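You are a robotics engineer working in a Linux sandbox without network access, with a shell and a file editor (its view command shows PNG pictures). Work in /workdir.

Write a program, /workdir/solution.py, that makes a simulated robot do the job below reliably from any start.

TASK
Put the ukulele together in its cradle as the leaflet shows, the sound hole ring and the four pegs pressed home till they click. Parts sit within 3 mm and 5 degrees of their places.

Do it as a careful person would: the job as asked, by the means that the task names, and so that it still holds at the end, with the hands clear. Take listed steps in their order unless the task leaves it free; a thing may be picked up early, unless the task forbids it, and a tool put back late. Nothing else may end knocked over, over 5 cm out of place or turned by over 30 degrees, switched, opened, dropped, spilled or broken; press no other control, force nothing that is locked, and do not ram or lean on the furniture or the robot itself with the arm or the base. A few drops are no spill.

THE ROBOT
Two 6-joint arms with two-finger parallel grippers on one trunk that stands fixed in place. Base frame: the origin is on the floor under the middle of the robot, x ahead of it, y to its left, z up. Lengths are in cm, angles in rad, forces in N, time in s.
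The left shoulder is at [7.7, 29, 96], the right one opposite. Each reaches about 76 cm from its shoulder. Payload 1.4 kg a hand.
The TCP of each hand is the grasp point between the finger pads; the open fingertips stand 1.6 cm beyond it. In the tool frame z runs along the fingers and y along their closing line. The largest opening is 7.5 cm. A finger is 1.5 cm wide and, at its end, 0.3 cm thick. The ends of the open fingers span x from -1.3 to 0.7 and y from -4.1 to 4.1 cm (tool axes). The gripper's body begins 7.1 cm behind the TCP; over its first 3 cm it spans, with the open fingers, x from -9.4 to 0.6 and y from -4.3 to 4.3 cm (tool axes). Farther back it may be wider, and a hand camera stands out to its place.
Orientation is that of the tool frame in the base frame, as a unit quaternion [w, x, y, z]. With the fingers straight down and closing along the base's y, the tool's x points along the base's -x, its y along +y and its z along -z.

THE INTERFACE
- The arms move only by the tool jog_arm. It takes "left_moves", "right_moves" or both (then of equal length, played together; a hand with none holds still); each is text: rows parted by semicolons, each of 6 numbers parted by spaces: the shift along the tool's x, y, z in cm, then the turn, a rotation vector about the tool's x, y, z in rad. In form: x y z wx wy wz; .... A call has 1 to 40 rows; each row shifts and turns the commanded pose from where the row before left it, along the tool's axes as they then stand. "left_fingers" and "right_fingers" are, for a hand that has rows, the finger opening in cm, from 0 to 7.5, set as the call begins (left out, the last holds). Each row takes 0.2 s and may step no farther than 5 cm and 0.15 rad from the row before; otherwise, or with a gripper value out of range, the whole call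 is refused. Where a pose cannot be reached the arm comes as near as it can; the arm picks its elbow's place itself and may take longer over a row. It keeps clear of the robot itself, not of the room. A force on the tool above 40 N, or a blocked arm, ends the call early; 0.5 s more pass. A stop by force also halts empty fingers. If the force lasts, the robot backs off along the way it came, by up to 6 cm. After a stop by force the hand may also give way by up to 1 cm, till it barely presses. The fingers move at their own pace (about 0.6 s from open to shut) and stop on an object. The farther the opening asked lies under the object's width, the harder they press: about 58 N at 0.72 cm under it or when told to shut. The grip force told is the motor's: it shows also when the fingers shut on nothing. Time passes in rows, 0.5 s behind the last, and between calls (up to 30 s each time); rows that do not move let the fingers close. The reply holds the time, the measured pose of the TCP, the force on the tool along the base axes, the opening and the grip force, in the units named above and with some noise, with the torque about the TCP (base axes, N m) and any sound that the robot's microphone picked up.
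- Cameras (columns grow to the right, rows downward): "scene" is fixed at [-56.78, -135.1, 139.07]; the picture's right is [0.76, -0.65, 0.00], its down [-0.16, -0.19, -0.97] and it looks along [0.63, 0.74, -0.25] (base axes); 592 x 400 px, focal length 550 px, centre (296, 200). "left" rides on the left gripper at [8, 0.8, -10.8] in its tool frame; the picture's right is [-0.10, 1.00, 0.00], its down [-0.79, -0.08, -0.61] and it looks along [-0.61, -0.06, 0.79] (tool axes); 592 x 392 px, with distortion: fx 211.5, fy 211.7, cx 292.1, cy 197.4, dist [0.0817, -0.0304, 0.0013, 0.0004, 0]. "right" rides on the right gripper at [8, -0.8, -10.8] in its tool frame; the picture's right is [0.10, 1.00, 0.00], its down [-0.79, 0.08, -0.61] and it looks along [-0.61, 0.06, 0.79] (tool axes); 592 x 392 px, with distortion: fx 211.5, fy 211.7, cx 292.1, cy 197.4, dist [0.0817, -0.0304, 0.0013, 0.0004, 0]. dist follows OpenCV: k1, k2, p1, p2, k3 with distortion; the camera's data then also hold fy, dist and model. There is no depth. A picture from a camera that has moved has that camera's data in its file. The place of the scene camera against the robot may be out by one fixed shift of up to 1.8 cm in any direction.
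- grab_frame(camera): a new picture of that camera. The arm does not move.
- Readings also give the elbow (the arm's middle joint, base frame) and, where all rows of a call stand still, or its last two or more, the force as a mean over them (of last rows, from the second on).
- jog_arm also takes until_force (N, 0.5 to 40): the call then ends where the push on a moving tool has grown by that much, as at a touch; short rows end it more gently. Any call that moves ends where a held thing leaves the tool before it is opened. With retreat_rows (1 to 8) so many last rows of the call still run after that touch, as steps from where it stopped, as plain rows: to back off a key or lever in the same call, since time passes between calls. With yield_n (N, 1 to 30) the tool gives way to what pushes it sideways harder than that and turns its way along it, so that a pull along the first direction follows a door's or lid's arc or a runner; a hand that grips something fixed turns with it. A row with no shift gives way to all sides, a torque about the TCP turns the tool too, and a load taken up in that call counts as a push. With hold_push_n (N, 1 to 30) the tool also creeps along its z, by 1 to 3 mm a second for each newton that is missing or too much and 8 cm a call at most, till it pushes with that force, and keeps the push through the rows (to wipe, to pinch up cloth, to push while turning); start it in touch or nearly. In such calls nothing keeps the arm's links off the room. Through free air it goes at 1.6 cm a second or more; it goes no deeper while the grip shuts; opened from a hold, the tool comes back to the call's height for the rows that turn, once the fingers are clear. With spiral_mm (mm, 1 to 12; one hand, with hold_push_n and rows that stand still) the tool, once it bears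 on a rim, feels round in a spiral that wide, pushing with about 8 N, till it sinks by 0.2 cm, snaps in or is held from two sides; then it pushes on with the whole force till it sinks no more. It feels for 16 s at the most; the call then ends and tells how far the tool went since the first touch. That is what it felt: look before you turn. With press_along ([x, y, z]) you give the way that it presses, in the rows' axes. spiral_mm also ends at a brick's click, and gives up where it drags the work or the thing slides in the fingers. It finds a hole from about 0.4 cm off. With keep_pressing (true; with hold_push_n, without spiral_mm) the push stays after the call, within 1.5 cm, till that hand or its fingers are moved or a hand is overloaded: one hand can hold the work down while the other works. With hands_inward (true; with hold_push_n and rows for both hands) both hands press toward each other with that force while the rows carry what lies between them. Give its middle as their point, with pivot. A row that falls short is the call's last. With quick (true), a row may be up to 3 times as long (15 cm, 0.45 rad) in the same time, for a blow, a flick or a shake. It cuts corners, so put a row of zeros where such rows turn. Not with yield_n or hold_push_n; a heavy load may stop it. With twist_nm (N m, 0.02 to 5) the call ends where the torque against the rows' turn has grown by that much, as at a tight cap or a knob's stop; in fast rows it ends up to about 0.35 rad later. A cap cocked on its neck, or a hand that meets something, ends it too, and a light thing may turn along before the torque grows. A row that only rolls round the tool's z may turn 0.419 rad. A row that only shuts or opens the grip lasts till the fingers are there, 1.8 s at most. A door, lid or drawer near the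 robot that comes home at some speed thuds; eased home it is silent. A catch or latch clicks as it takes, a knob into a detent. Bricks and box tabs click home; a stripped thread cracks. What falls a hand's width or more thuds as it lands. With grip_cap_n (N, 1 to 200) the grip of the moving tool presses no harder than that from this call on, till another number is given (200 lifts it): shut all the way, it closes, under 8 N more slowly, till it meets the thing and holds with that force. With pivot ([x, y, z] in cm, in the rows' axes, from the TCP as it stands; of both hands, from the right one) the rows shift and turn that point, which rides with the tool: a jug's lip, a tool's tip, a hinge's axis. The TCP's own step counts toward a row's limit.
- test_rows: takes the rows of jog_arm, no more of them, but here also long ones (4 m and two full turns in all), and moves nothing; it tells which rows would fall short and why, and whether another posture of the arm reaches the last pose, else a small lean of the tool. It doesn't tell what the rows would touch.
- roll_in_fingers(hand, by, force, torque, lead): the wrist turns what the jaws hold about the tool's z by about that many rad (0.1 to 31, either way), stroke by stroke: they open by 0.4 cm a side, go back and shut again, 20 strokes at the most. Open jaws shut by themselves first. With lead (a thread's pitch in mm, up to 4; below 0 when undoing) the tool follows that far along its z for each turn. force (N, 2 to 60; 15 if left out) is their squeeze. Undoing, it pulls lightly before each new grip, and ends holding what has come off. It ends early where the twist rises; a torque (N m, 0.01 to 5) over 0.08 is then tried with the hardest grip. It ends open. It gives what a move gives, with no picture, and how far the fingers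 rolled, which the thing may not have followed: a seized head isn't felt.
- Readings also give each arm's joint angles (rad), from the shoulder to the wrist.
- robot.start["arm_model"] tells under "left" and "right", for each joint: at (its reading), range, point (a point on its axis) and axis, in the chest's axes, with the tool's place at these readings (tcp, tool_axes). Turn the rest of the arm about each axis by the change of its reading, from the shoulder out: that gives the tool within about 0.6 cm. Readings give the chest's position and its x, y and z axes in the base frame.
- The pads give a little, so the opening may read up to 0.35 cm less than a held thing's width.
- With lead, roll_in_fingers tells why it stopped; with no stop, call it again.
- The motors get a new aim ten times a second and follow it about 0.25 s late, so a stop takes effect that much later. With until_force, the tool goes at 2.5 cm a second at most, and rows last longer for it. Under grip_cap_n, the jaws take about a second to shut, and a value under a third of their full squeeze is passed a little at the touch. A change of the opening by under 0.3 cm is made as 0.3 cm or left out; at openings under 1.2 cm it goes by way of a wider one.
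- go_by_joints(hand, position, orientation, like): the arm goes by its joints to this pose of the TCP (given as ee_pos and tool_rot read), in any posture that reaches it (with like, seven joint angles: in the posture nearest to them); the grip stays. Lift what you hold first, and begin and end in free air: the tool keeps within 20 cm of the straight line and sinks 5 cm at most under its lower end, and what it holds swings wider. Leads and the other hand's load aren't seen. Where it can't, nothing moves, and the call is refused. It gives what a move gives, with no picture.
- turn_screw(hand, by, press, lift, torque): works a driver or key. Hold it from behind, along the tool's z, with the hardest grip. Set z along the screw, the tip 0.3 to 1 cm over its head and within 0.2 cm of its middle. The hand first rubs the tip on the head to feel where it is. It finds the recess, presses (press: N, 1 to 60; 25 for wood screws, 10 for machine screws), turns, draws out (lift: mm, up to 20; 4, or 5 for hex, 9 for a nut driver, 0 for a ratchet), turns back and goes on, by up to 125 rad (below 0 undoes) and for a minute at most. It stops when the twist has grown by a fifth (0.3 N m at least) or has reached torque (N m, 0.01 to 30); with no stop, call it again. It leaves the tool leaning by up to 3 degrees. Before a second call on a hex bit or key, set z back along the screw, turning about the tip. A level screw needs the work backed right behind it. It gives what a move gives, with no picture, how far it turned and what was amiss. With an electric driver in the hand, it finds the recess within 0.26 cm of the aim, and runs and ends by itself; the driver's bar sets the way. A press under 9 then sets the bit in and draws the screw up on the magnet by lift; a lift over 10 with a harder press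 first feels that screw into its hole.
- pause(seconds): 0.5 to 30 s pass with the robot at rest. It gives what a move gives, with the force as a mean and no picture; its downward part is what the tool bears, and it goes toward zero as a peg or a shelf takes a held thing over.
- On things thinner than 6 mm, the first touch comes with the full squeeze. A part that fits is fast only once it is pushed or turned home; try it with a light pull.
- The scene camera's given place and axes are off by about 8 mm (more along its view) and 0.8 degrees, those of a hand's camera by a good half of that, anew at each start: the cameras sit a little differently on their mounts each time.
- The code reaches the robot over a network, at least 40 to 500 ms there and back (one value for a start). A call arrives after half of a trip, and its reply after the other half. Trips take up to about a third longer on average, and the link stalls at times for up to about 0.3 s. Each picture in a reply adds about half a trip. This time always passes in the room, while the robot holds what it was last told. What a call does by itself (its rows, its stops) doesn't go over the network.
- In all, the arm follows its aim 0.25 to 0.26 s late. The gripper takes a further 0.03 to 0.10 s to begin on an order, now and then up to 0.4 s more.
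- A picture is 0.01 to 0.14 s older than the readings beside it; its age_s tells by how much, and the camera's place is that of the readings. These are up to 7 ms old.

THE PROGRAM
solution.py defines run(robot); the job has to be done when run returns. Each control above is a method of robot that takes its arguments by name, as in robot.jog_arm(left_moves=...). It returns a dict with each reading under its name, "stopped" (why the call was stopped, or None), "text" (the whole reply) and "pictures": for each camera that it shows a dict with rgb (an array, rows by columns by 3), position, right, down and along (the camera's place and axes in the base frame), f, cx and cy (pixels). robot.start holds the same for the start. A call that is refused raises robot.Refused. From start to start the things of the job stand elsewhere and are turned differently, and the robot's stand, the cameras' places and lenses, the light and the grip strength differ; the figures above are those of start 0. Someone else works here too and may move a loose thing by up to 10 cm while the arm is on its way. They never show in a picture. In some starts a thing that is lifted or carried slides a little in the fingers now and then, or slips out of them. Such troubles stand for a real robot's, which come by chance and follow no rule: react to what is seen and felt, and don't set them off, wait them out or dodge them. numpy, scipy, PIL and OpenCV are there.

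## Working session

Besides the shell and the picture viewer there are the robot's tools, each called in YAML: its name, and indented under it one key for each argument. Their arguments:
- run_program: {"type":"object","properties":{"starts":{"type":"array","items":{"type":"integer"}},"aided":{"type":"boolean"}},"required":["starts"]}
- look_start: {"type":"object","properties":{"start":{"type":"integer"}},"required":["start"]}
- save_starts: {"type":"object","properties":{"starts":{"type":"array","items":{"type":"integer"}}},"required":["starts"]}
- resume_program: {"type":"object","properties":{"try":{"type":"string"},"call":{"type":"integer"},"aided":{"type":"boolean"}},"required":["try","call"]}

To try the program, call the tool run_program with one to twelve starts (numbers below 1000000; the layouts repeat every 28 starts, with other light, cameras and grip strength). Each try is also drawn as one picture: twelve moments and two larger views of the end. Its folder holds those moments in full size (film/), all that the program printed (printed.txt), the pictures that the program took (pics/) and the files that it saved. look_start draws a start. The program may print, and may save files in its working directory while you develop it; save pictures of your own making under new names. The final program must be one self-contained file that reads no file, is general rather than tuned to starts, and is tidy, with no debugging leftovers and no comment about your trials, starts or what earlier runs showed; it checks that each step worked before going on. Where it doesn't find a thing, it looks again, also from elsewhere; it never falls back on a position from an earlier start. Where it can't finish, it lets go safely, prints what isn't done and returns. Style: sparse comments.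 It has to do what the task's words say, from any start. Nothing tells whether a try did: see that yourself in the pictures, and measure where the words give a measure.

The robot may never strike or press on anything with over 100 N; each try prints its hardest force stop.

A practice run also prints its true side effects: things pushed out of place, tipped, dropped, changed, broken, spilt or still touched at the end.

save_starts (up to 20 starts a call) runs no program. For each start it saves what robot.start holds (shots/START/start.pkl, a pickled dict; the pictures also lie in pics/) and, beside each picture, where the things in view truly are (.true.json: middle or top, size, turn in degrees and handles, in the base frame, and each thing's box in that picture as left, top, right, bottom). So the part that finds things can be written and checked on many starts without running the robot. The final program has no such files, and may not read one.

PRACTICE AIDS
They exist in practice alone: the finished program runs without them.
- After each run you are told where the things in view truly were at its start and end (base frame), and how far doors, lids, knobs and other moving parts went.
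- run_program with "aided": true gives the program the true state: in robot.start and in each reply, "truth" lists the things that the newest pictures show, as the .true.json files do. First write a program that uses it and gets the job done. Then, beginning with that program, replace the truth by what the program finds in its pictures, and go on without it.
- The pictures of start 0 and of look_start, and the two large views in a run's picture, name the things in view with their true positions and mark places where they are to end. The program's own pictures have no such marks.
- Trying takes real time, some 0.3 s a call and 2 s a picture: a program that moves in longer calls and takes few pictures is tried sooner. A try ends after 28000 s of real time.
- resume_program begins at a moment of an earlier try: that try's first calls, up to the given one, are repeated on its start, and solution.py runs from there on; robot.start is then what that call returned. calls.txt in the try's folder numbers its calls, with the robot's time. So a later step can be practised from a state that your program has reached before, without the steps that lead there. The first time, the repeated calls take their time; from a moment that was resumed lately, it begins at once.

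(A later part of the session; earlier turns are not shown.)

```bash
cd /workdir; wc -l dev/src/*.py; cat dev/cfg.txt
```

```text
   75 dev/src/a_base.py
  268 dev/src/b_shapes.py
  193 dev/src/c_vision.py
  239 dev/src/d_arm.py
  118 dev/src/e_find.py
  141 dev/src/f_parts.py
  168 dev/src/g_space.py
  247 dev/src/h_scene.py
  167 dev/src/i_job.py
 1616 total
{1:dict(only=[6],ck='/workdir/runs/024_start1/ck1.pkl',code="TRUTH['also']=('neck',); n=job.parts[0]; n.T=job.seats[0].T@pose(turn=rot(-1*DEG*Z)); n.cov=n.doubt(.1,.5)"),
12:dict(only=[8],ck='/workdir/runs/024_start12/ck1.pkl',code="TRUTH['also']=('neck',); n=job.parts[0]; n.T=job.seats[0].T; n.cov=n.doubt(.1,.5)")}
```

```bash
cd /workdir/dev; cat src/a_base.py src/b_shapes.py
```

```text
"""Assembles the ukulele kit.

Lengths are in cm. The world frame is the work board's: its origin lies on the board under the
middle of the body, x points away from the robot, y to the body's tail, z up.
"""
import collections
import itertools

import cv2
import numpy as np
from scipy.spatial import ConvexHull, cKDTree
from scipy.spatial.transform import Rotation

DEG = np.pi / 180
X, Y, Z = np.eye(3)


def rot(vector):
    return Rotation.from_rotvec(vector).as_matrix()


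def rotvec(matrix):
    return Rotation.from_matrix(matrix).as_rotvec()


def pose(place=(0, 0, 0), turn=None):
    T = np.eye(4)
    T[:3, 3] = place
    if turn is not None:
        T[:3, :3] = turn
    return T


def inv(T):
    return pose(-T[:3, :3].T @ T[:3, 3], T[:3, :3].T)


def step(d):
    return pose(d[:3], rot(d[3:]))


def gap(A, B):
    """The shift and turn, in A's axes, that lead from pose A to pose B."""
    D = inv(A) @ B
    return np.r_[D[:3, 3], rotvec(D[:3, :3])]


def apply(T, points):
    return np.asarray(points, float) @ T[:3, :3].T + T[:3, 3]


def backed(T, distance):
    return T @ pose(-distance * Z)


def moved(T, by):
    return pose(by) @ T


def norm(vectors):
    return np.linalg.norm(vectors, axis=-1)


def unit(vectors):
    return vectors / (norm(vectors)[..., None] + 1e-12)


def spread(shift, turn):
    """Covariance of a pose from deviations in cm and degrees."""
    return np.diag(np.r_[np.broadcast_to(shift, 3), np.broadcast_to(turn, 3) * DEG] ** 2)


LOG = open('log.txt', 'w') if __name__ != 'S' else None #DEV
def log(*a): #DEV
    if LOG: print(*[np.array2string(np.asarray(x), precision=2, suppress_small=True, max_line_width=200, floatmode='fixed') if isinstance(x, (float, np.ndarray, np.floating)) else x for x in a], file=LOG, flush=True) #DEV
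# ---------------------------------------------------------------- shapes

FELT, WOOD, ROSE, BONE, BLACK, MAPLE, CREAM, TABLE, BRASS, HAND, DARK, ROOM = range(12)
COLOURS = np.array([(77, 100, 118), (163, 93, 52), (76, 52, 42), (195, 190, 175), (38, 38, 40),
                    (157, 127, 82), (186, 166, 131), (134, 103, 77), (165, 120, 30), (58, 56, 53),
                    (36, 16, 5), (150, 140, 115)], float)


def area_vector(loop):
    return np.cross(loop, np.roll(loop, -1, -2)).sum(-2) / 2


def level(outline, z):
    return np.c_[outline, np.full(len(outline), z)]


def circle(radius, x=0., y=0., n=12):
    a = (np.arange(n) + .5) * 2 * np.pi / n
    return np.c_[np.cos(a), np.sin(a)] * radius * (1 + 3.3 / n ** 2) + (x, y)


def rectangle(x0, x1, y0, y1):
    return np.array([(x0, y0), (x1, y0), (x1, y1), (x0, y1)], float)


def mirrored(half):
    half = np.array(half, float)
    return np.r_[half, half[::-1] * (-1, 1)]


def rounded(line):
    pairs = np.stack([.75 * line[:-1] + .25 * line[1:], .25 * line[:-1] + .75 * line[1:]], 1)
    return np.r_[line[:1], pairs.reshape(-1, 2)[1:-1], line[-1:]]


class Shape:
    """A solid as flat faces, with the edges between them."""

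    def __init__(self):
        self.faces, self.edges, self.bold = [], [], None

    def loft(self, rings, material, bore=None):
        rings = np.array(rings, float)
        axis = unit(area_vector(rings[0]))
        if axis @ (rings[-1] - rings[0]).sum(0) < 0:
            rings, axis = rings[:, ::-1], -axis
        walls = [rings]
        if bore is not None:
            bore = np.array(bore, float)
            walls.append(bore[:, ::-1] if area_vector(bore[0]) @ axis > 0 else bore)
        self.faces.append(([w[0][::-1] for w in walls], -axis, material))
        self.faces.append(([w[-1] for w in walls], axis, material))
        for w in walls:
            ahead = np.roll(w, -1, 1)
            quads = np.stack([w[:-1], ahead[:-1], ahead[1:], w[1:]], 2)
            normals = unit(area_vector(quads))
            self.faces += [([q], n, material) for q, n in zip(quads.reshape(-1, 4, 3), normals.reshape(-1, 3))]
            cap = np.broadcast_to(axis, normals[:1].shape)
            around = np.stack([w, ahead, np.r_[-cap, normals], np.r_[normals, cap]], 2)
            along = np.stack([w[:-1], w[1:], np.roll(normals, 1, 1), normals], 2)
            self.edges += [around.reshape(-1, 4, 3), along.reshape(-1, 4, 3)]
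        return self

    def prism(self, outline, z0, z1, material, bore=None):
        bore = None if bore is None else [level(bore, z0), level(bore, z1)]
        return self.loft([level(outline, z0), level(outline, z1)], material, bore)

    def box(self, x0, x1, y0, y1, z0, z1, material):
        return self.prism(rectangle(x0, x1, y0, y1), z0, z1, material)

    def pin(self, x, y, z):
        return self.loft([level(circle(r, x, y, 8), z + h) for r, h in ((v(0.22), 0), (v(0.21), v(0.36)), (v(0.16), v(0.52)))], BONE)

    def mark(self, loop, normal, material, hole=None):
        loops = [l if (area_vector(l) @ normal > 0) == (k == 0) else l[::-1]
                 for k, l in enumerate([loop] if hole is None else [loop, hole])]
        loops = [l + .004 * normal for l in loops]
        self.faces.append((loops, normal, material))
        for l in loops:
            self.edges.append(np.stack([l, np.roll(l, -1, 0), 0 * l + normal, 0 * l - normal], 1))
        return self

    def done(self):
        fans = [[(f[0][0], a, b) for l in f for a, b in zip(l, np.roll(l, -1, 0))][1:] if len(f) > 1 else
                [(f[0][0], a, b) for a, b in zip(f[0][1:-1], f[0][2:])] for f, _, _ in self.faces]
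        self.triangles = np.array([t for fan in fans for t in fan])
        self.counts = np.array([len(fan) for fan in fans])
        self.centres = np.array([f[0].mean(0) for f, _, _ in self.faces])
        self.normals = np.array([n for _, n, _ in self.faces])
        self.materials = np.array([m for _, _, m in self.faces])
        self.edges = np.concatenate(self.edges)
        self.sharp = (self.edges[:, 2] * self.edges[:, 3]).sum(1) < .65
        self.low, self.high = self.edges[:, :2].min((0, 1)), self.edges[:, :2].max((0, 1))
        self.points = np.concatenate([np.linspace(a, b, 1 + int(norm(b - a)), endpoint=False) for a, b in self.edges[:, :2]])
        self.points = self.points[np.unique(np.round(self.points / .4), axis=0, return_index=True)[1]]
        return self

    def cast(self, origin, rays):
        """Depth and face number where rays from one point first meet the solid."""
        depth, face = np.full(len(rays), np.inf), np.zeros(len(rays), int)
        ends = (np.array([self.low - .01, self.high + .01]) - origin)[:, None] / (rays + 1e-12)
        near = np.flatnonzero(ends.max(0).min(1) > np.maximum(ends.min(0).max(1), 0))
        height = ((self.centres - origin) * self.normals).sum(1)
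        front = np.flatnonzero(height < 0)
        if len(near) and len(front):
            corners = self.triangles[np.repeat(height < 0, self.counts)] - origin
            sides = np.cross(corners, np.roll(corners, -1, 1))
            volume = (sides[:, 0] * corners[:, 2]).sum(1)
            sign = np.where(abs(volume) > 1e-9, np.sign(volume), 0)
            sides, d = (sides * sign[:, None, None]).astype(np.float32), rays[near].T.astype(np.float32)
            inside = (sides[:, 0] @ d >= 0) & (sides[:, 1] @ d >= 0) & (sides[:, 2] @ d >= 0)
            starts = np.cumsum(self.counts[front]) - self.counts[front]
            f, r = np.nonzero(np.add.reduceat(inside * sign.astype(np.int8)[:, None], starts, dtype=np.int8))
            f, r = front[f], near[r]
            t = abs(height[f] / ((self.normals[f] * rays[r]).sum(1) - 1e-12))
            order = np.argsort(-t)
            depth[r[order]], face[r[order]] = t[order], f[order]
        return depth, face


TOP = 5.6
TABLE_Z = -.9
SOUND_HOLE_Y = v(-3.54)
BRIDGE_PIN = (v(2.8), v(5.14))
NECK_PINS = (v(-3.31), v(-14.93))
NECK_DEPTH = v(4.15)
GROOVE = (v(-17.87), v(-18.47))
HEAD_HALF = 2.3
PEG_HOLES = v(-21.08) + v(-2.12) * np.arange(4)
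PEG_HOLE_Z = v(-0.91)
PEG_RESTS = -6.7 + 4.2 * np.arange(4)


def board_shape():
    s = Shape().box(-22.5, 9.5, -54, 26, TABLE_Z, 0, TABLE).done()
    s.materials[1] = FELT
    return s


def table_shape():
    return Shape().box(-29, 50, -90, 60, TABLE_Z - 3, TABLE_Z, TABLE).done()


def body_shape():
    side = rounded(np.array([
        (.5, v(11.84)), (2, v(11.74)), (3.6, v(11.41)), (5, v(10.77)), (v(6.34), 9.8), (v(7.35), 8.4), (v(7.82), 6.8),
        (v(7.98), 5.2), (v(7.63), 3.5), (v(7.05), 1.8), (v(6.25), 0), (v(5.39), -1.4), (v(5.1), -2.7), (v(5.49), -4.2),
        (v(5.79), -6), (v(6.13), -7.8), (v(5.81), -9.2), (v(5.2), -10.4), (4.1, v(-11.36)), (2.8, v(-11.9)), (2, -12)]))
    s = Shape().prism(mirrored(side), 0, TOP - NECK_DEPTH, WOOD)
    s.prism(mirrored(np.r_[side, [(v(0.79), -12), (v(1.19), v(-10.41))]]), TOP - NECK_DEPTH, TOP, WOOD)
    s.mark(level(circle(v(2.12), 0, SOUND_HOLE_Y, 24), TOP), Z, DARK)
    return s.pin(BRIDGE_PIN[0], BRIDGE_PIN[1], TOP).pin(-BRIDGE_PIN[0], BRIDGE_PIN[1], TOP).done()


def cradle_shape():
    s, height, radius = Shape(), v(2.12), v(0.73)
    for x, y in ((v(6.21), v(-2.2)), (v(5.64), v(-11.33)), (v(6.91), v(10.54))):
        s.prism(circle(radius, x, y), 0, height, MAPLE).prism(circle(radius, -x, y), 0, height, MAPLE)
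    return s.done()


def crutch_shape(x, y0, y1, outer, inner, seat, top):
    outline = mirrored([(outer, 0), (outer, top), (inner, top), (inner, seat)]) + (x, 0)
    return Shape().loft([level(outline, y)[:, [0, 2, 1]] for y in (y0, y1)], MAPLE).done()


def peg_rests_shape():
    s, fork = Shape(), mirrored([(v(0.78), 0), (v(0.8), v(1.72)), (v(0.42), v(1.73)), (.3, 1.3)])
    y0, y1, half, y2, y3, top = v(-45.2), v(-46.04), v(0.38), v(-49.93), v(-51.31), v(1.25)
    for x in PEG_RESTS:
        s.loft([level(fork + (x, 0), y)[:, [0, 2, 1]] for y in (y0, y1)], MAPLE)
        s.box(x - half, x + half, y3, y2, 0, top, MAPLE)
    return s.done()


def holder_shape(x, length):
    return Shape().box(x - length, x + length, 19.7, 21.3, 0, v(1.06), MAPLE).done()


def rails_shape():
    return Shape().box(-19.8, -16.2, 19, 20, 0, .8, MAPLE).box(-19.8, -16.2, 4, 5, 0, .8, MAPLE).done()


def neck_shape():
    """Origin: the middle of the shoulder's top edge."""
    def section(y, half, side, depth, foot, top=0.):
        return level(mirrored([(half, top), (half, -side), (.8 * half + .2 * foot, -.4 * side - .6 * depth), (foot, -depth)]), y)[:, [0, 2, 1]]

    wide, narrow, thick, floor = v(2.2), v(1.81), v(1.82), v(-0.32)
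    half = lambda y: wide + (narrow - wide) * y / GROOVE[0]
    s = Shape().loft([section(0, wide, v(0.87), NECK_DEPTH, v(0.65)), section(-1.5, half(-1.5), v(0.56), NECK_DEPTH, v(0.9)),
                      section(-3.2, half(-3.2), v(0.66), v(1.53), v(0.9)), section(-5, half(-5), v(0.48), v(1.28), v(1)),
                      section(GROOVE[0], narrow, v(0.28), v(1.57), v(0.57))], WOOD)
    s.prism(mirrored([(v(1.15), 1.5), (v(0.77), 0)]), -NECK_DEPTH, 0, WOOD)
    s.box(-narrow, narrow, GROOVE[1], GROOVE[0], -thick, floor, WOOD)
    head = mirrored([(narrow, GROOVE[1]), (HEAD_HALF, v(-19.85)), (HEAD_HALF, v(-28.94)), (v(0.74), -30)])
    half_slot, y0, y1 = v(1.19), v(-20.19), v(-28.37)
    s.prism(head, -thick, 0, WOOD, mirrored([(half_slot - .25, y0), (half_slot, y0 - .25), (half_slot, y1 + .25), (half_slot - .25, y1)]))
    for k, y in enumerate(PEG_HOLES):
        side = 1 if k % 2 else -1
        s.mark(level(circle(v(0.58), y, PEG_HOLE_Z), side * HEAD_HALF)[:, [2, 0, 1]], side * X, BRASS)
    return s.pin(0, NECK_PINS[0], 0).pin(0, NECK_PINS[1], 0).done()


def fretboard_shape():
    """Origin: on the underside, over the neck's origin."""
    end, top = v(-17.91), v(0.52)
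    s = Shape().prism(mirrored([(v(2.26), end + 21), (v(1.78), end)]), 0, top, ROSE)
    for y in NECK_PINS:
        s.mark(level(circle(v(0.22), 0, y), top), Z, DARK)
    s.bold, half = sum(map(len, s.edges)), .07
    for y in v(-17.92) + v(34.57) * (1 - 2 ** (-np.arange(1, 16) / 12)):
        s.mark(level(rectangle(-1.75, 1.75, y - half, y + half), top + .04), Z, BONE)
    return s.done()


def strip_shape(length, thickness, material):
    return Shape().box(-length / 2, length / 2, -thickness / 2, thickness / 2, 0, 1.1, material).done()


def ring_shape():
    """Origin: the middle of the flange's underside."""
    top, foot, inner = v(0.32), v(-0.78), circle(v(1.77), n=28)
    outside = [level(circle(r, n=28), z) for r, z in ((2.08, foot), (2.08, 0), (2.8, 0), (2.8, top))]
    s = Shape().loft(outside, BONE, [level(inner, foot), level(inner, top)])
    return s.mark(level(circle(v(2.37), n=28), top), Z, BLACK, level(circle(v(2.19), n=28), top)).done()


def bridge_shape():
    """Origin: on the underside, between the pin holes."""
    top, y0, y1 = v(0.8), v(-1.1), v(1.07)
    s = Shape().prism(mirrored([(3.25, y0), (3.4, y0 + .15), (3.4, y1 - .15), (3.25, y1)]), 0, top, ROSE)
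    s.box(-v(2.22), v(2.14), v(0.3), v(1.03), top, v(0.91), CREAM)
    s.mark(level(rectangle(-v(2.25), v(2.23), v(-0.69), v(-0.33)), top), Z, DARK)
    for x in (-BRIDGE_PIN[0], BRIDGE_PIN[0]):
        s.mark(level(circle(v(0.22), x, 0), top), Z, DARK)
    return s.done()


def peg_shape():
    """Origin: the tip; the peg points along x."""
    turned = ((0, v(0.2)), (v(-0.27), v(0.29)), (v(-4.35), v(0.34)), (v(-4.38), v(0.53)), (v(-4.67), v(0.52)), (-5.1, v(0.41)))
    s = Shape().loft([level(circle(r), x)[:, [2, 0, 1]] for x, r in turned], BLACK)
    button = mirrored([(v(0.43), v(-5.12)), (.95, v(-5.69)), (.95, v(-6.88)), (v(0.45), -7.3)])[:, ::-1]
    return s.prism(button, -v(0.31), v(0.32), BONE).done()


def finger_shape(side):
    """In the tool's axes, with the pad at y = 0."""
    cuts = ((v(1.49), v(0.62), v(-0.58), v(-0.01), v(0.26)), (v(-1.13), v(0.61), v(-2.84), v(0.05), v(0.73)), (-5.5, .6, v(-6.25), v(0.38), v(2.56)))
    return Shape().loft([level(rectangle(back, front, side * pad, side * thick), z) for z, front, back, pad, thick in cuts], HAND).done()


def palm_shape():
    s = Shape().box(-9.4, .9, -6.5, 6.5, -10, -6.25, HAND)
    return s.prism(circle(3.2, -4.4), -20, -10, HAND).done()


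FIXTURES = dict(
    table=table_shape(), board=board_shape(), cradle=cradle_shape(),
    neck_rest=crutch_shape(0, v(-25.96), v(-28.05), v(2.93), v(2.41), v(3.79), v(4.92)),
    neck_stand=crutch_shape(-16.5, v(-31.99), v(-34.03), v(2.98), v(2.49), v(2.37), v(3.52)),
    peg_rests=peg_rests_shape(), nut_holder=holder_shape(-3.5, v(2.31)), saddle_holder=holder_shape(4, v(2.69)),
    rails=rails_shape())
SHAPES = dict(body=body_shape(), neck=neck_shape(), fretboard=fretboard_shape(), nut=strip_shape(3.6, v(0.51), BLACK),
              ring=ring_shape(), bridge=bridge_shape(), saddle=strip_shape(4.4, v(0.3), BONE), peg=peg_shape())
FINGERS = {side: finger_shape(side) for side in (-1, 1)}
PALM = palm_shape()
```

```bash
cd /workdir/dev; cat src/d_arm.py
```

```text
# ---------------------------------------------------------------- arms

LINKS, ELBOW_SET, TOOL = np.array([26.39, 25.22, 7.38]), .2407, np.array([4.4, 0, 16.63])
LIMITS = np.array([(-2.583, 3.019), (-1.535, 2.059), (ELBOW_SET, 3.054), (-1.535, 1.535), (.035, 3.106), (-2.059, 2.059)])
STIFFNESS = np.array([8000, 8000, 8000, 1000, 1000, 1000])  # N cm per rad
FRICTION = np.array([5.5, 12, 4.5, 4, 4.5, 5]) / 1000  # rad by which a joint trails its command
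PLAY = np.array([1.2, 1.5, 2, 4.5, 4.5, 3]) / 1000
SWIVEL, BACKLASH = np.eye(6)[0], .0027
SIDES = dict(left=1, right=-1)


class Trouble(Exception):
    """A step went wrong; the job looks anew and tries again."""


def shoulder(side):
    return np.array([6, 30 * side, 95.98])


def forward(side, q):
    swivel, pitch = rot(-side * q[0] * Z), np.cumsum(q[1:4]) - (0, ELBOW_SET, 0)
    wrist = shoulder(side) + swivel @ (2 + LINKS @ np.sin(pitch), 0, LINKS @ np.cos(pitch))
    R = swivel @ rot(pitch[2] * Y) @ rot(-side * (q[4] - np.pi / 2) * X) @ rot(-side * q[5] * Z)
    return pose(wrist + R @ TOOL, R)


def backward(side, T):
    """Joint angles for one or many tool poses; the elbow is straight where a pose is too far."""
    R = T[..., :3, :3]
    x, y, z = np.moveaxis(T[..., :3, 3] - R @ TOOL - shoulder(side), -1, 0)
    swivel = np.arctan2(y, x)
    c, s = np.cos(swivel)[..., None], np.sin(swivel)[..., None]
    out, across = c * R[..., 0, :] + s * R[..., 1, :], c * R[..., 1, :] - s * R[..., 0, :]
    pitch = (np.arctan2(out[..., 2], R[..., 2, 2]) + np.pi / 2) % (2 * np.pi) - np.pi / 2
    r, z = np.hypot(x, y) - 2 - LINKS[2] * np.sin(pitch), z - LINKS[2] * np.cos(pitch)
    a, b = LINKS[:2]
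    bend = np.arccos(np.clip((r * r + z * z - a * a - b * b) / (2 * a * b), -1, 1))
    lift = np.arctan2(r, z) - np.arctan2(b * np.sin(bend), a + b * np.cos(bend))
    return np.stack([-side * swivel, lift, bend + ELBOW_SET, pitch - lift - bend - ELBOW_SET,
                     np.pi / 2 + side * np.arcsin(np.clip(across[..., 2], -1, 1)),
                     -side * np.arctan2(across[..., 0], across[..., 1])], -1)


def leeway(q):
    """How far, in rad, the nearest joint is from its limit; the elbow has to stay a little bent."""
    return np.minimum(q - LIMITS[:, 0] - (0, 0, .2, 0, 0, 0), LIMITS[:, 1] - q).min(-1)


def jacobian(function, x):
    T = function(x)
    return np.array([gap(T, function(x + 1e-5 * e)) for e in np.eye(len(x))]).T / 1e-5


def leaning(heading, lean):
    """The tool's turn with the camera behind the fingers, which lean forward from straight down."""
    return rot(heading * Z) @ rot(-lean * Y) @ np.diag([-1., 1, -1])


def camera_pose(picture):
    axes = Rotation.from_matrix(np.array([picture['right'], picture['down'], picture['along']]).T)
    return pose(picture['position'], axes.as_matrix())


def eased(count):
    return (1 - np.cos(np.arange(1, count + 1) * np.pi / count)) / 2


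class Arm:
    """One arm. Its true pose is the read one plus errors that are learnt from every picture:
    the base's place, joint offsets, the tool's seat, the swivel's backlash and the joints' momentary play.

    `aim` holds the joint angles that the present command would give in free air.
    """

    def __init__(self, robot, name):
        self.robot, self.name, self.side = robot, name, SIDES[name]
        self.errors = np.r_[-59, -13, -74.9, np.zeros(19)]
        self.cov = np.diag(np.r_[10, 10, .6, .02, .02, .02, .07, .05, .05, [.1] * 3, [.008] * 3, .001, PLAY] ** 2)
        self.swivel = self.slack = 0
        self.read(robot.start)
        self.aim, self.lead, self.held, self.heard = self.q, np.zeros(6), None, ''
        self.mount = inv(forward(self.side, self.q - BACKLASH * self.slack * SWIVEL)) @ camera_pose(robot.start['pictures'][name])

    def read(self, reply):
        self.opening = reply[self.name + '_opening']
        q = np.delete(reply[self.name + '_joint angles'], 2)
        J = jacobian(lambda q: pose(forward(self.side, q)[:3, 3]), q)[:3]
        q += J.T @ np.linalg.solve(J @ J.T + 200 * np.eye(3), reply[self.name + '_ee_pos'] - forward(self.side, q)[:3, 3])
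        self.slack = np.clip(self.slack - (q[0] - self.swivel) / max(BACKLASH + self.errors[15], .0005), -1, 1)
        self.swivel, self.q = q[0], q + BACKLASH * self.slack * SWIVEL

    def offsets(self, errors):
        return errors[3:9] + errors[15] * self.slack * SWIVEL + errors[16:]

    def pose_at(self, q, errors=None):
        e = self.errors if errors is None else errors
        return moved(forward(self.side, q + self.offsets(e)) @ step(e[9:15]), e[:3])

    @property
    def T(self):
        return self.pose_at(self.q)

    def joints(self, T):
        T = T @ inv(step(self.errors[9:15]))
        T[..., :3, 3] -= self.errors[:3]
        q = backward(self.side, T)
        return np.where(q[..., 2:3] > ELBOW_SET, q - self.offsets(self.errors), q)

    def doubt(self):
        H = jacobian(lambda e: self.pose_at(self.q, e), self.errors)
        return H, H @ self.cov @ H.T

    def learn(self, T, cov):
        self.errors[16:] = 0
        H, before = self.doubt()
        before = before + spread(.003, .01)
        for _ in range(4):
            self.errors = self.errors + self.cov @ H.T @ np.linalg.solve(before, gap(self.T, T))
        after = self.cov - self.cov @ H.T @ np.linalg.solve(before + cov + spread(.05, .1), H @ self.cov)
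        self.cov[:16, :16] = after[:16, :16]

    def send(self, commands, opening, rest, **options):
        poses = [forward(self.side, commands[0])]
        for a, b in zip(commands, commands[1:]):
            d = gap(forward(self.side, a), forward(self.side, b))
            poses += [forward(self.side, c) for c in np.linspace(a, b, 2 + int(max(norm(d[:3]) / 4, norm(d[3:]) / .13)))[1:]]
        rows = [gap(A, B) for A, B in zip(poses, poses[1:])] + [np.zeros(6)] * rest
        fingers = {} if opening is None else {self.name + '_fingers': float(np.clip(opening, 0, 7.5))}
        for k in range(0, len(rows), 40):
            text = ';'.join(' '.join('%.5f' % n for n in row) for row in rows[k:k + 40])
            reply = self.robot.jog_arm(**{self.name + '_moves': text}, **fingers, **options)
            self.read(reply)
            self.heard += reply['text'].lower()
            self.force, self.pinch = reply[self.name + '_contact_force'], reply[self.name + '_finger_force'] #DEV
            [log('    !', l) for l in reply['text'].split('\n') if not l.strip().startswith(('left_', 'right_', 'time_s', 'chest', 'left joints allow', 'right joints allow', 'stops so far', 'head pan', 'truth'))] #DEV
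            if reply['stopped'] or 'as far as the arm can' in reply['text']:
                self.aim, self.lead = self.q, np.zeros(6)
                raise Trouble('the %s arm was stopped: %s' % (self.name, reply['stopped'] or 'out of reach'))

    def drive(self, path, opening=None, rest=1, loaded=False):
        """Follows joint angles, leading each joint by its friction."""
        start, commands = self.q, [self.aim + self.lead]
        before = self.aim, self.lead #DEV
        for q in path:
            self.lead = np.clip(self.lead + 3 * (q - self.aim), -FRICTION, FRICTION)
            self.aim = q
            commands.append(q + self.lead)
        self.send(commands, opening, rest)
        TRACE.append((self.name, loaded, start, *before, self.aim, self.lead, self.q)) #DEV
        if not loaded:
            moved = ((self.q - start) * np.sign(self.lead) > .002) & (abs(self.lead) > .9 * FRICTION)
            self.lead = np.where(moved, self.lead, np.clip(self.lead + self.aim - self.q, -FRICTION, FRICTION))
            self.aim = self.q

    def swing(self, q, opening=None):
        d = gap(self.T, self.pose_at(q))
        count = 2 + int(max(norm(d[:3]) / 2.5, norm(d[3:]) / .085, abs(q - self.q).max() / .085))
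        self.drive(self.aim + eased(count)[:, None] * (q - self.aim), opening, rest=2)

    def line(self, T, pace=1., opening=None, loaded=False):
        start = self.pose_at(self.aim)
        d = gap(start, T)
        count = 1 + int(max(norm(d[:3]) / pace, norm(d[3:]) / (.05 * pace)))
        path = self.joints(np.array([start @ step(share * d) for share in eased(count)]))
        if leeway(path[-1]) < -.15:
            raise Trouble('a pose is out of reach of the %s arm' % self.name)
        self.drive(path, opening, loaded=loaded)

    def miss(self, T, points, way):
        """How far points of the tool are from where pose T wants them; less counts along the way."""
        off = apply(self.T, points) - apply(T, points)
        return max(norm(off - .7 * np.outer(off @ way, way)).max(), 4 * norm(gap(T, self.T)[3:]))

    def settle(self, T, points, way, tolerance, tries=8):
        for k in range(tries):
            if self.miss(T, points, way) < tolerance * (1 + k / tries):
                return
            self.line(T)

    def grip(self, opening):
        self.drive([], opening, rest=2, loaded=True)

    def squeeze(self, newtons):
        self.send([self.aim + self.lead], None, 2, grip_cap_n=newtons)
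        log('squeeze', newtons, self.opening, self.pinch) #DEV

    def short_of(self, T, points, way):
        return np.mean((apply(T, points) - apply(self.T, points)) @ way)

    def advance(self, T, points, way, beyond=0., stride=.25, steer_till=-9., patience=.9):
        """Goes along the way to pose T in small steps, steering sideways until it is `steer_till` short.

        Ends `beyond` past T, or where the tool has stood still while its command went on by `patience`.
        Returns whether it was held back.
        """
        mark, stalled = self.short_of(T, points, way), 0
        while True:
            left = self.short_of(T, points, way)
            log('  adv', left, stalled, (apply(self.T, points) - apply(moved(T, -left * way), points)).ravel(), gap(T, self.T)[3:] / DEG, truth(self.held)) #DEV
            if left < mark - .12:
                mark, stalled = left, 0
            if left < .04 - beyond or stalled > patience:
                return stalled > patience
            onward = min(stride, max(left + beyond, .15))
            stalled += onward
            here, ahead = self.joints(np.array([moved(T, -d * way) for d in (left, left - onward)]))
            self.drive([self.aim + ahead - here + .8 * (here - self.q) * (left > steer_till)], loaded=True)

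    def press(self, T, point, way, limit, beyond=.3, stride=.4, sway=0.):
        """Pushes a point of the tool along the way till it is `beyond` pose T, clicks or meets `limit` N.

        What the tool falls short of each step turns into force. The soft joints are commanded ahead by what
        that force bends them, so the push stays straight. `sway` rocks the tool about the point when it sticks.
        """
        line = lambda left, tilt=0 * Z: moved(T, -left * way) @ pose(point, rot(T[:3, :3].T @ tilt)) @ pose(-point)
        left, force, self.heard = self.short_of(T, point[None], way), 0, ''
        offset, side = self.q - self.joints(line(left)), unit(np.cross(way, (1, 1, 0)))
        while force < limit and left > -beyond and not self.clicked():
            J = jacobian(lambda q: pose(apply(self.pose_at(q), point)), self.q)[:3]
            bend = J.T @ way / STIFFNESS
            tilts = [sway * rot(a * way) @ side for a in np.arange(9) * np.pi / 4 if sway and force > 2.5] + [0 * Z]
            self.drive(self.joints(np.array([line(left - stride, tilt) for tilt in tilts])) + offset + force * bend, loaded=True)
            before, left = left, self.short_of(T, point[None], way)
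            force = max(force + (stride - before + left) / (way @ J @ bend), 0)
            log('  press', force, left, apply(self.T, point) - apply(line(left), point), T[:3, :3] @ gap(T, self.T)[3:] / DEG, np.array(self.force), truth(self.held)) #DEV
        return self.clicked()

    def clicked(self):
        return 'snap' in self.heard or 'click' in self.heard

    def relax(self):
        while abs(self.aim - self.q).max() > .04:
            self.drive(np.linspace(self.aim, self.q, 4)[1:], loaded=True)
        self.drive([self.q])
TRACE = [] #DEV
TRUTH = {} #DEV
def truth(part): #DEV
    t = sorted([t for t in TRUTH.get('now', []) if part and t['name'].endswith(part.name)], key=lambda t: -t['centre'][2])[:1] + [t for t in TRUTH.get('now', []) if t['name'].endswith(TRUTH.get('also', ('?',)))] #DEV
    return ' '.join('T%s y%s t%s' % (t['centre'], t['yaw'], t['tilt']) for t in t) #DEV
```

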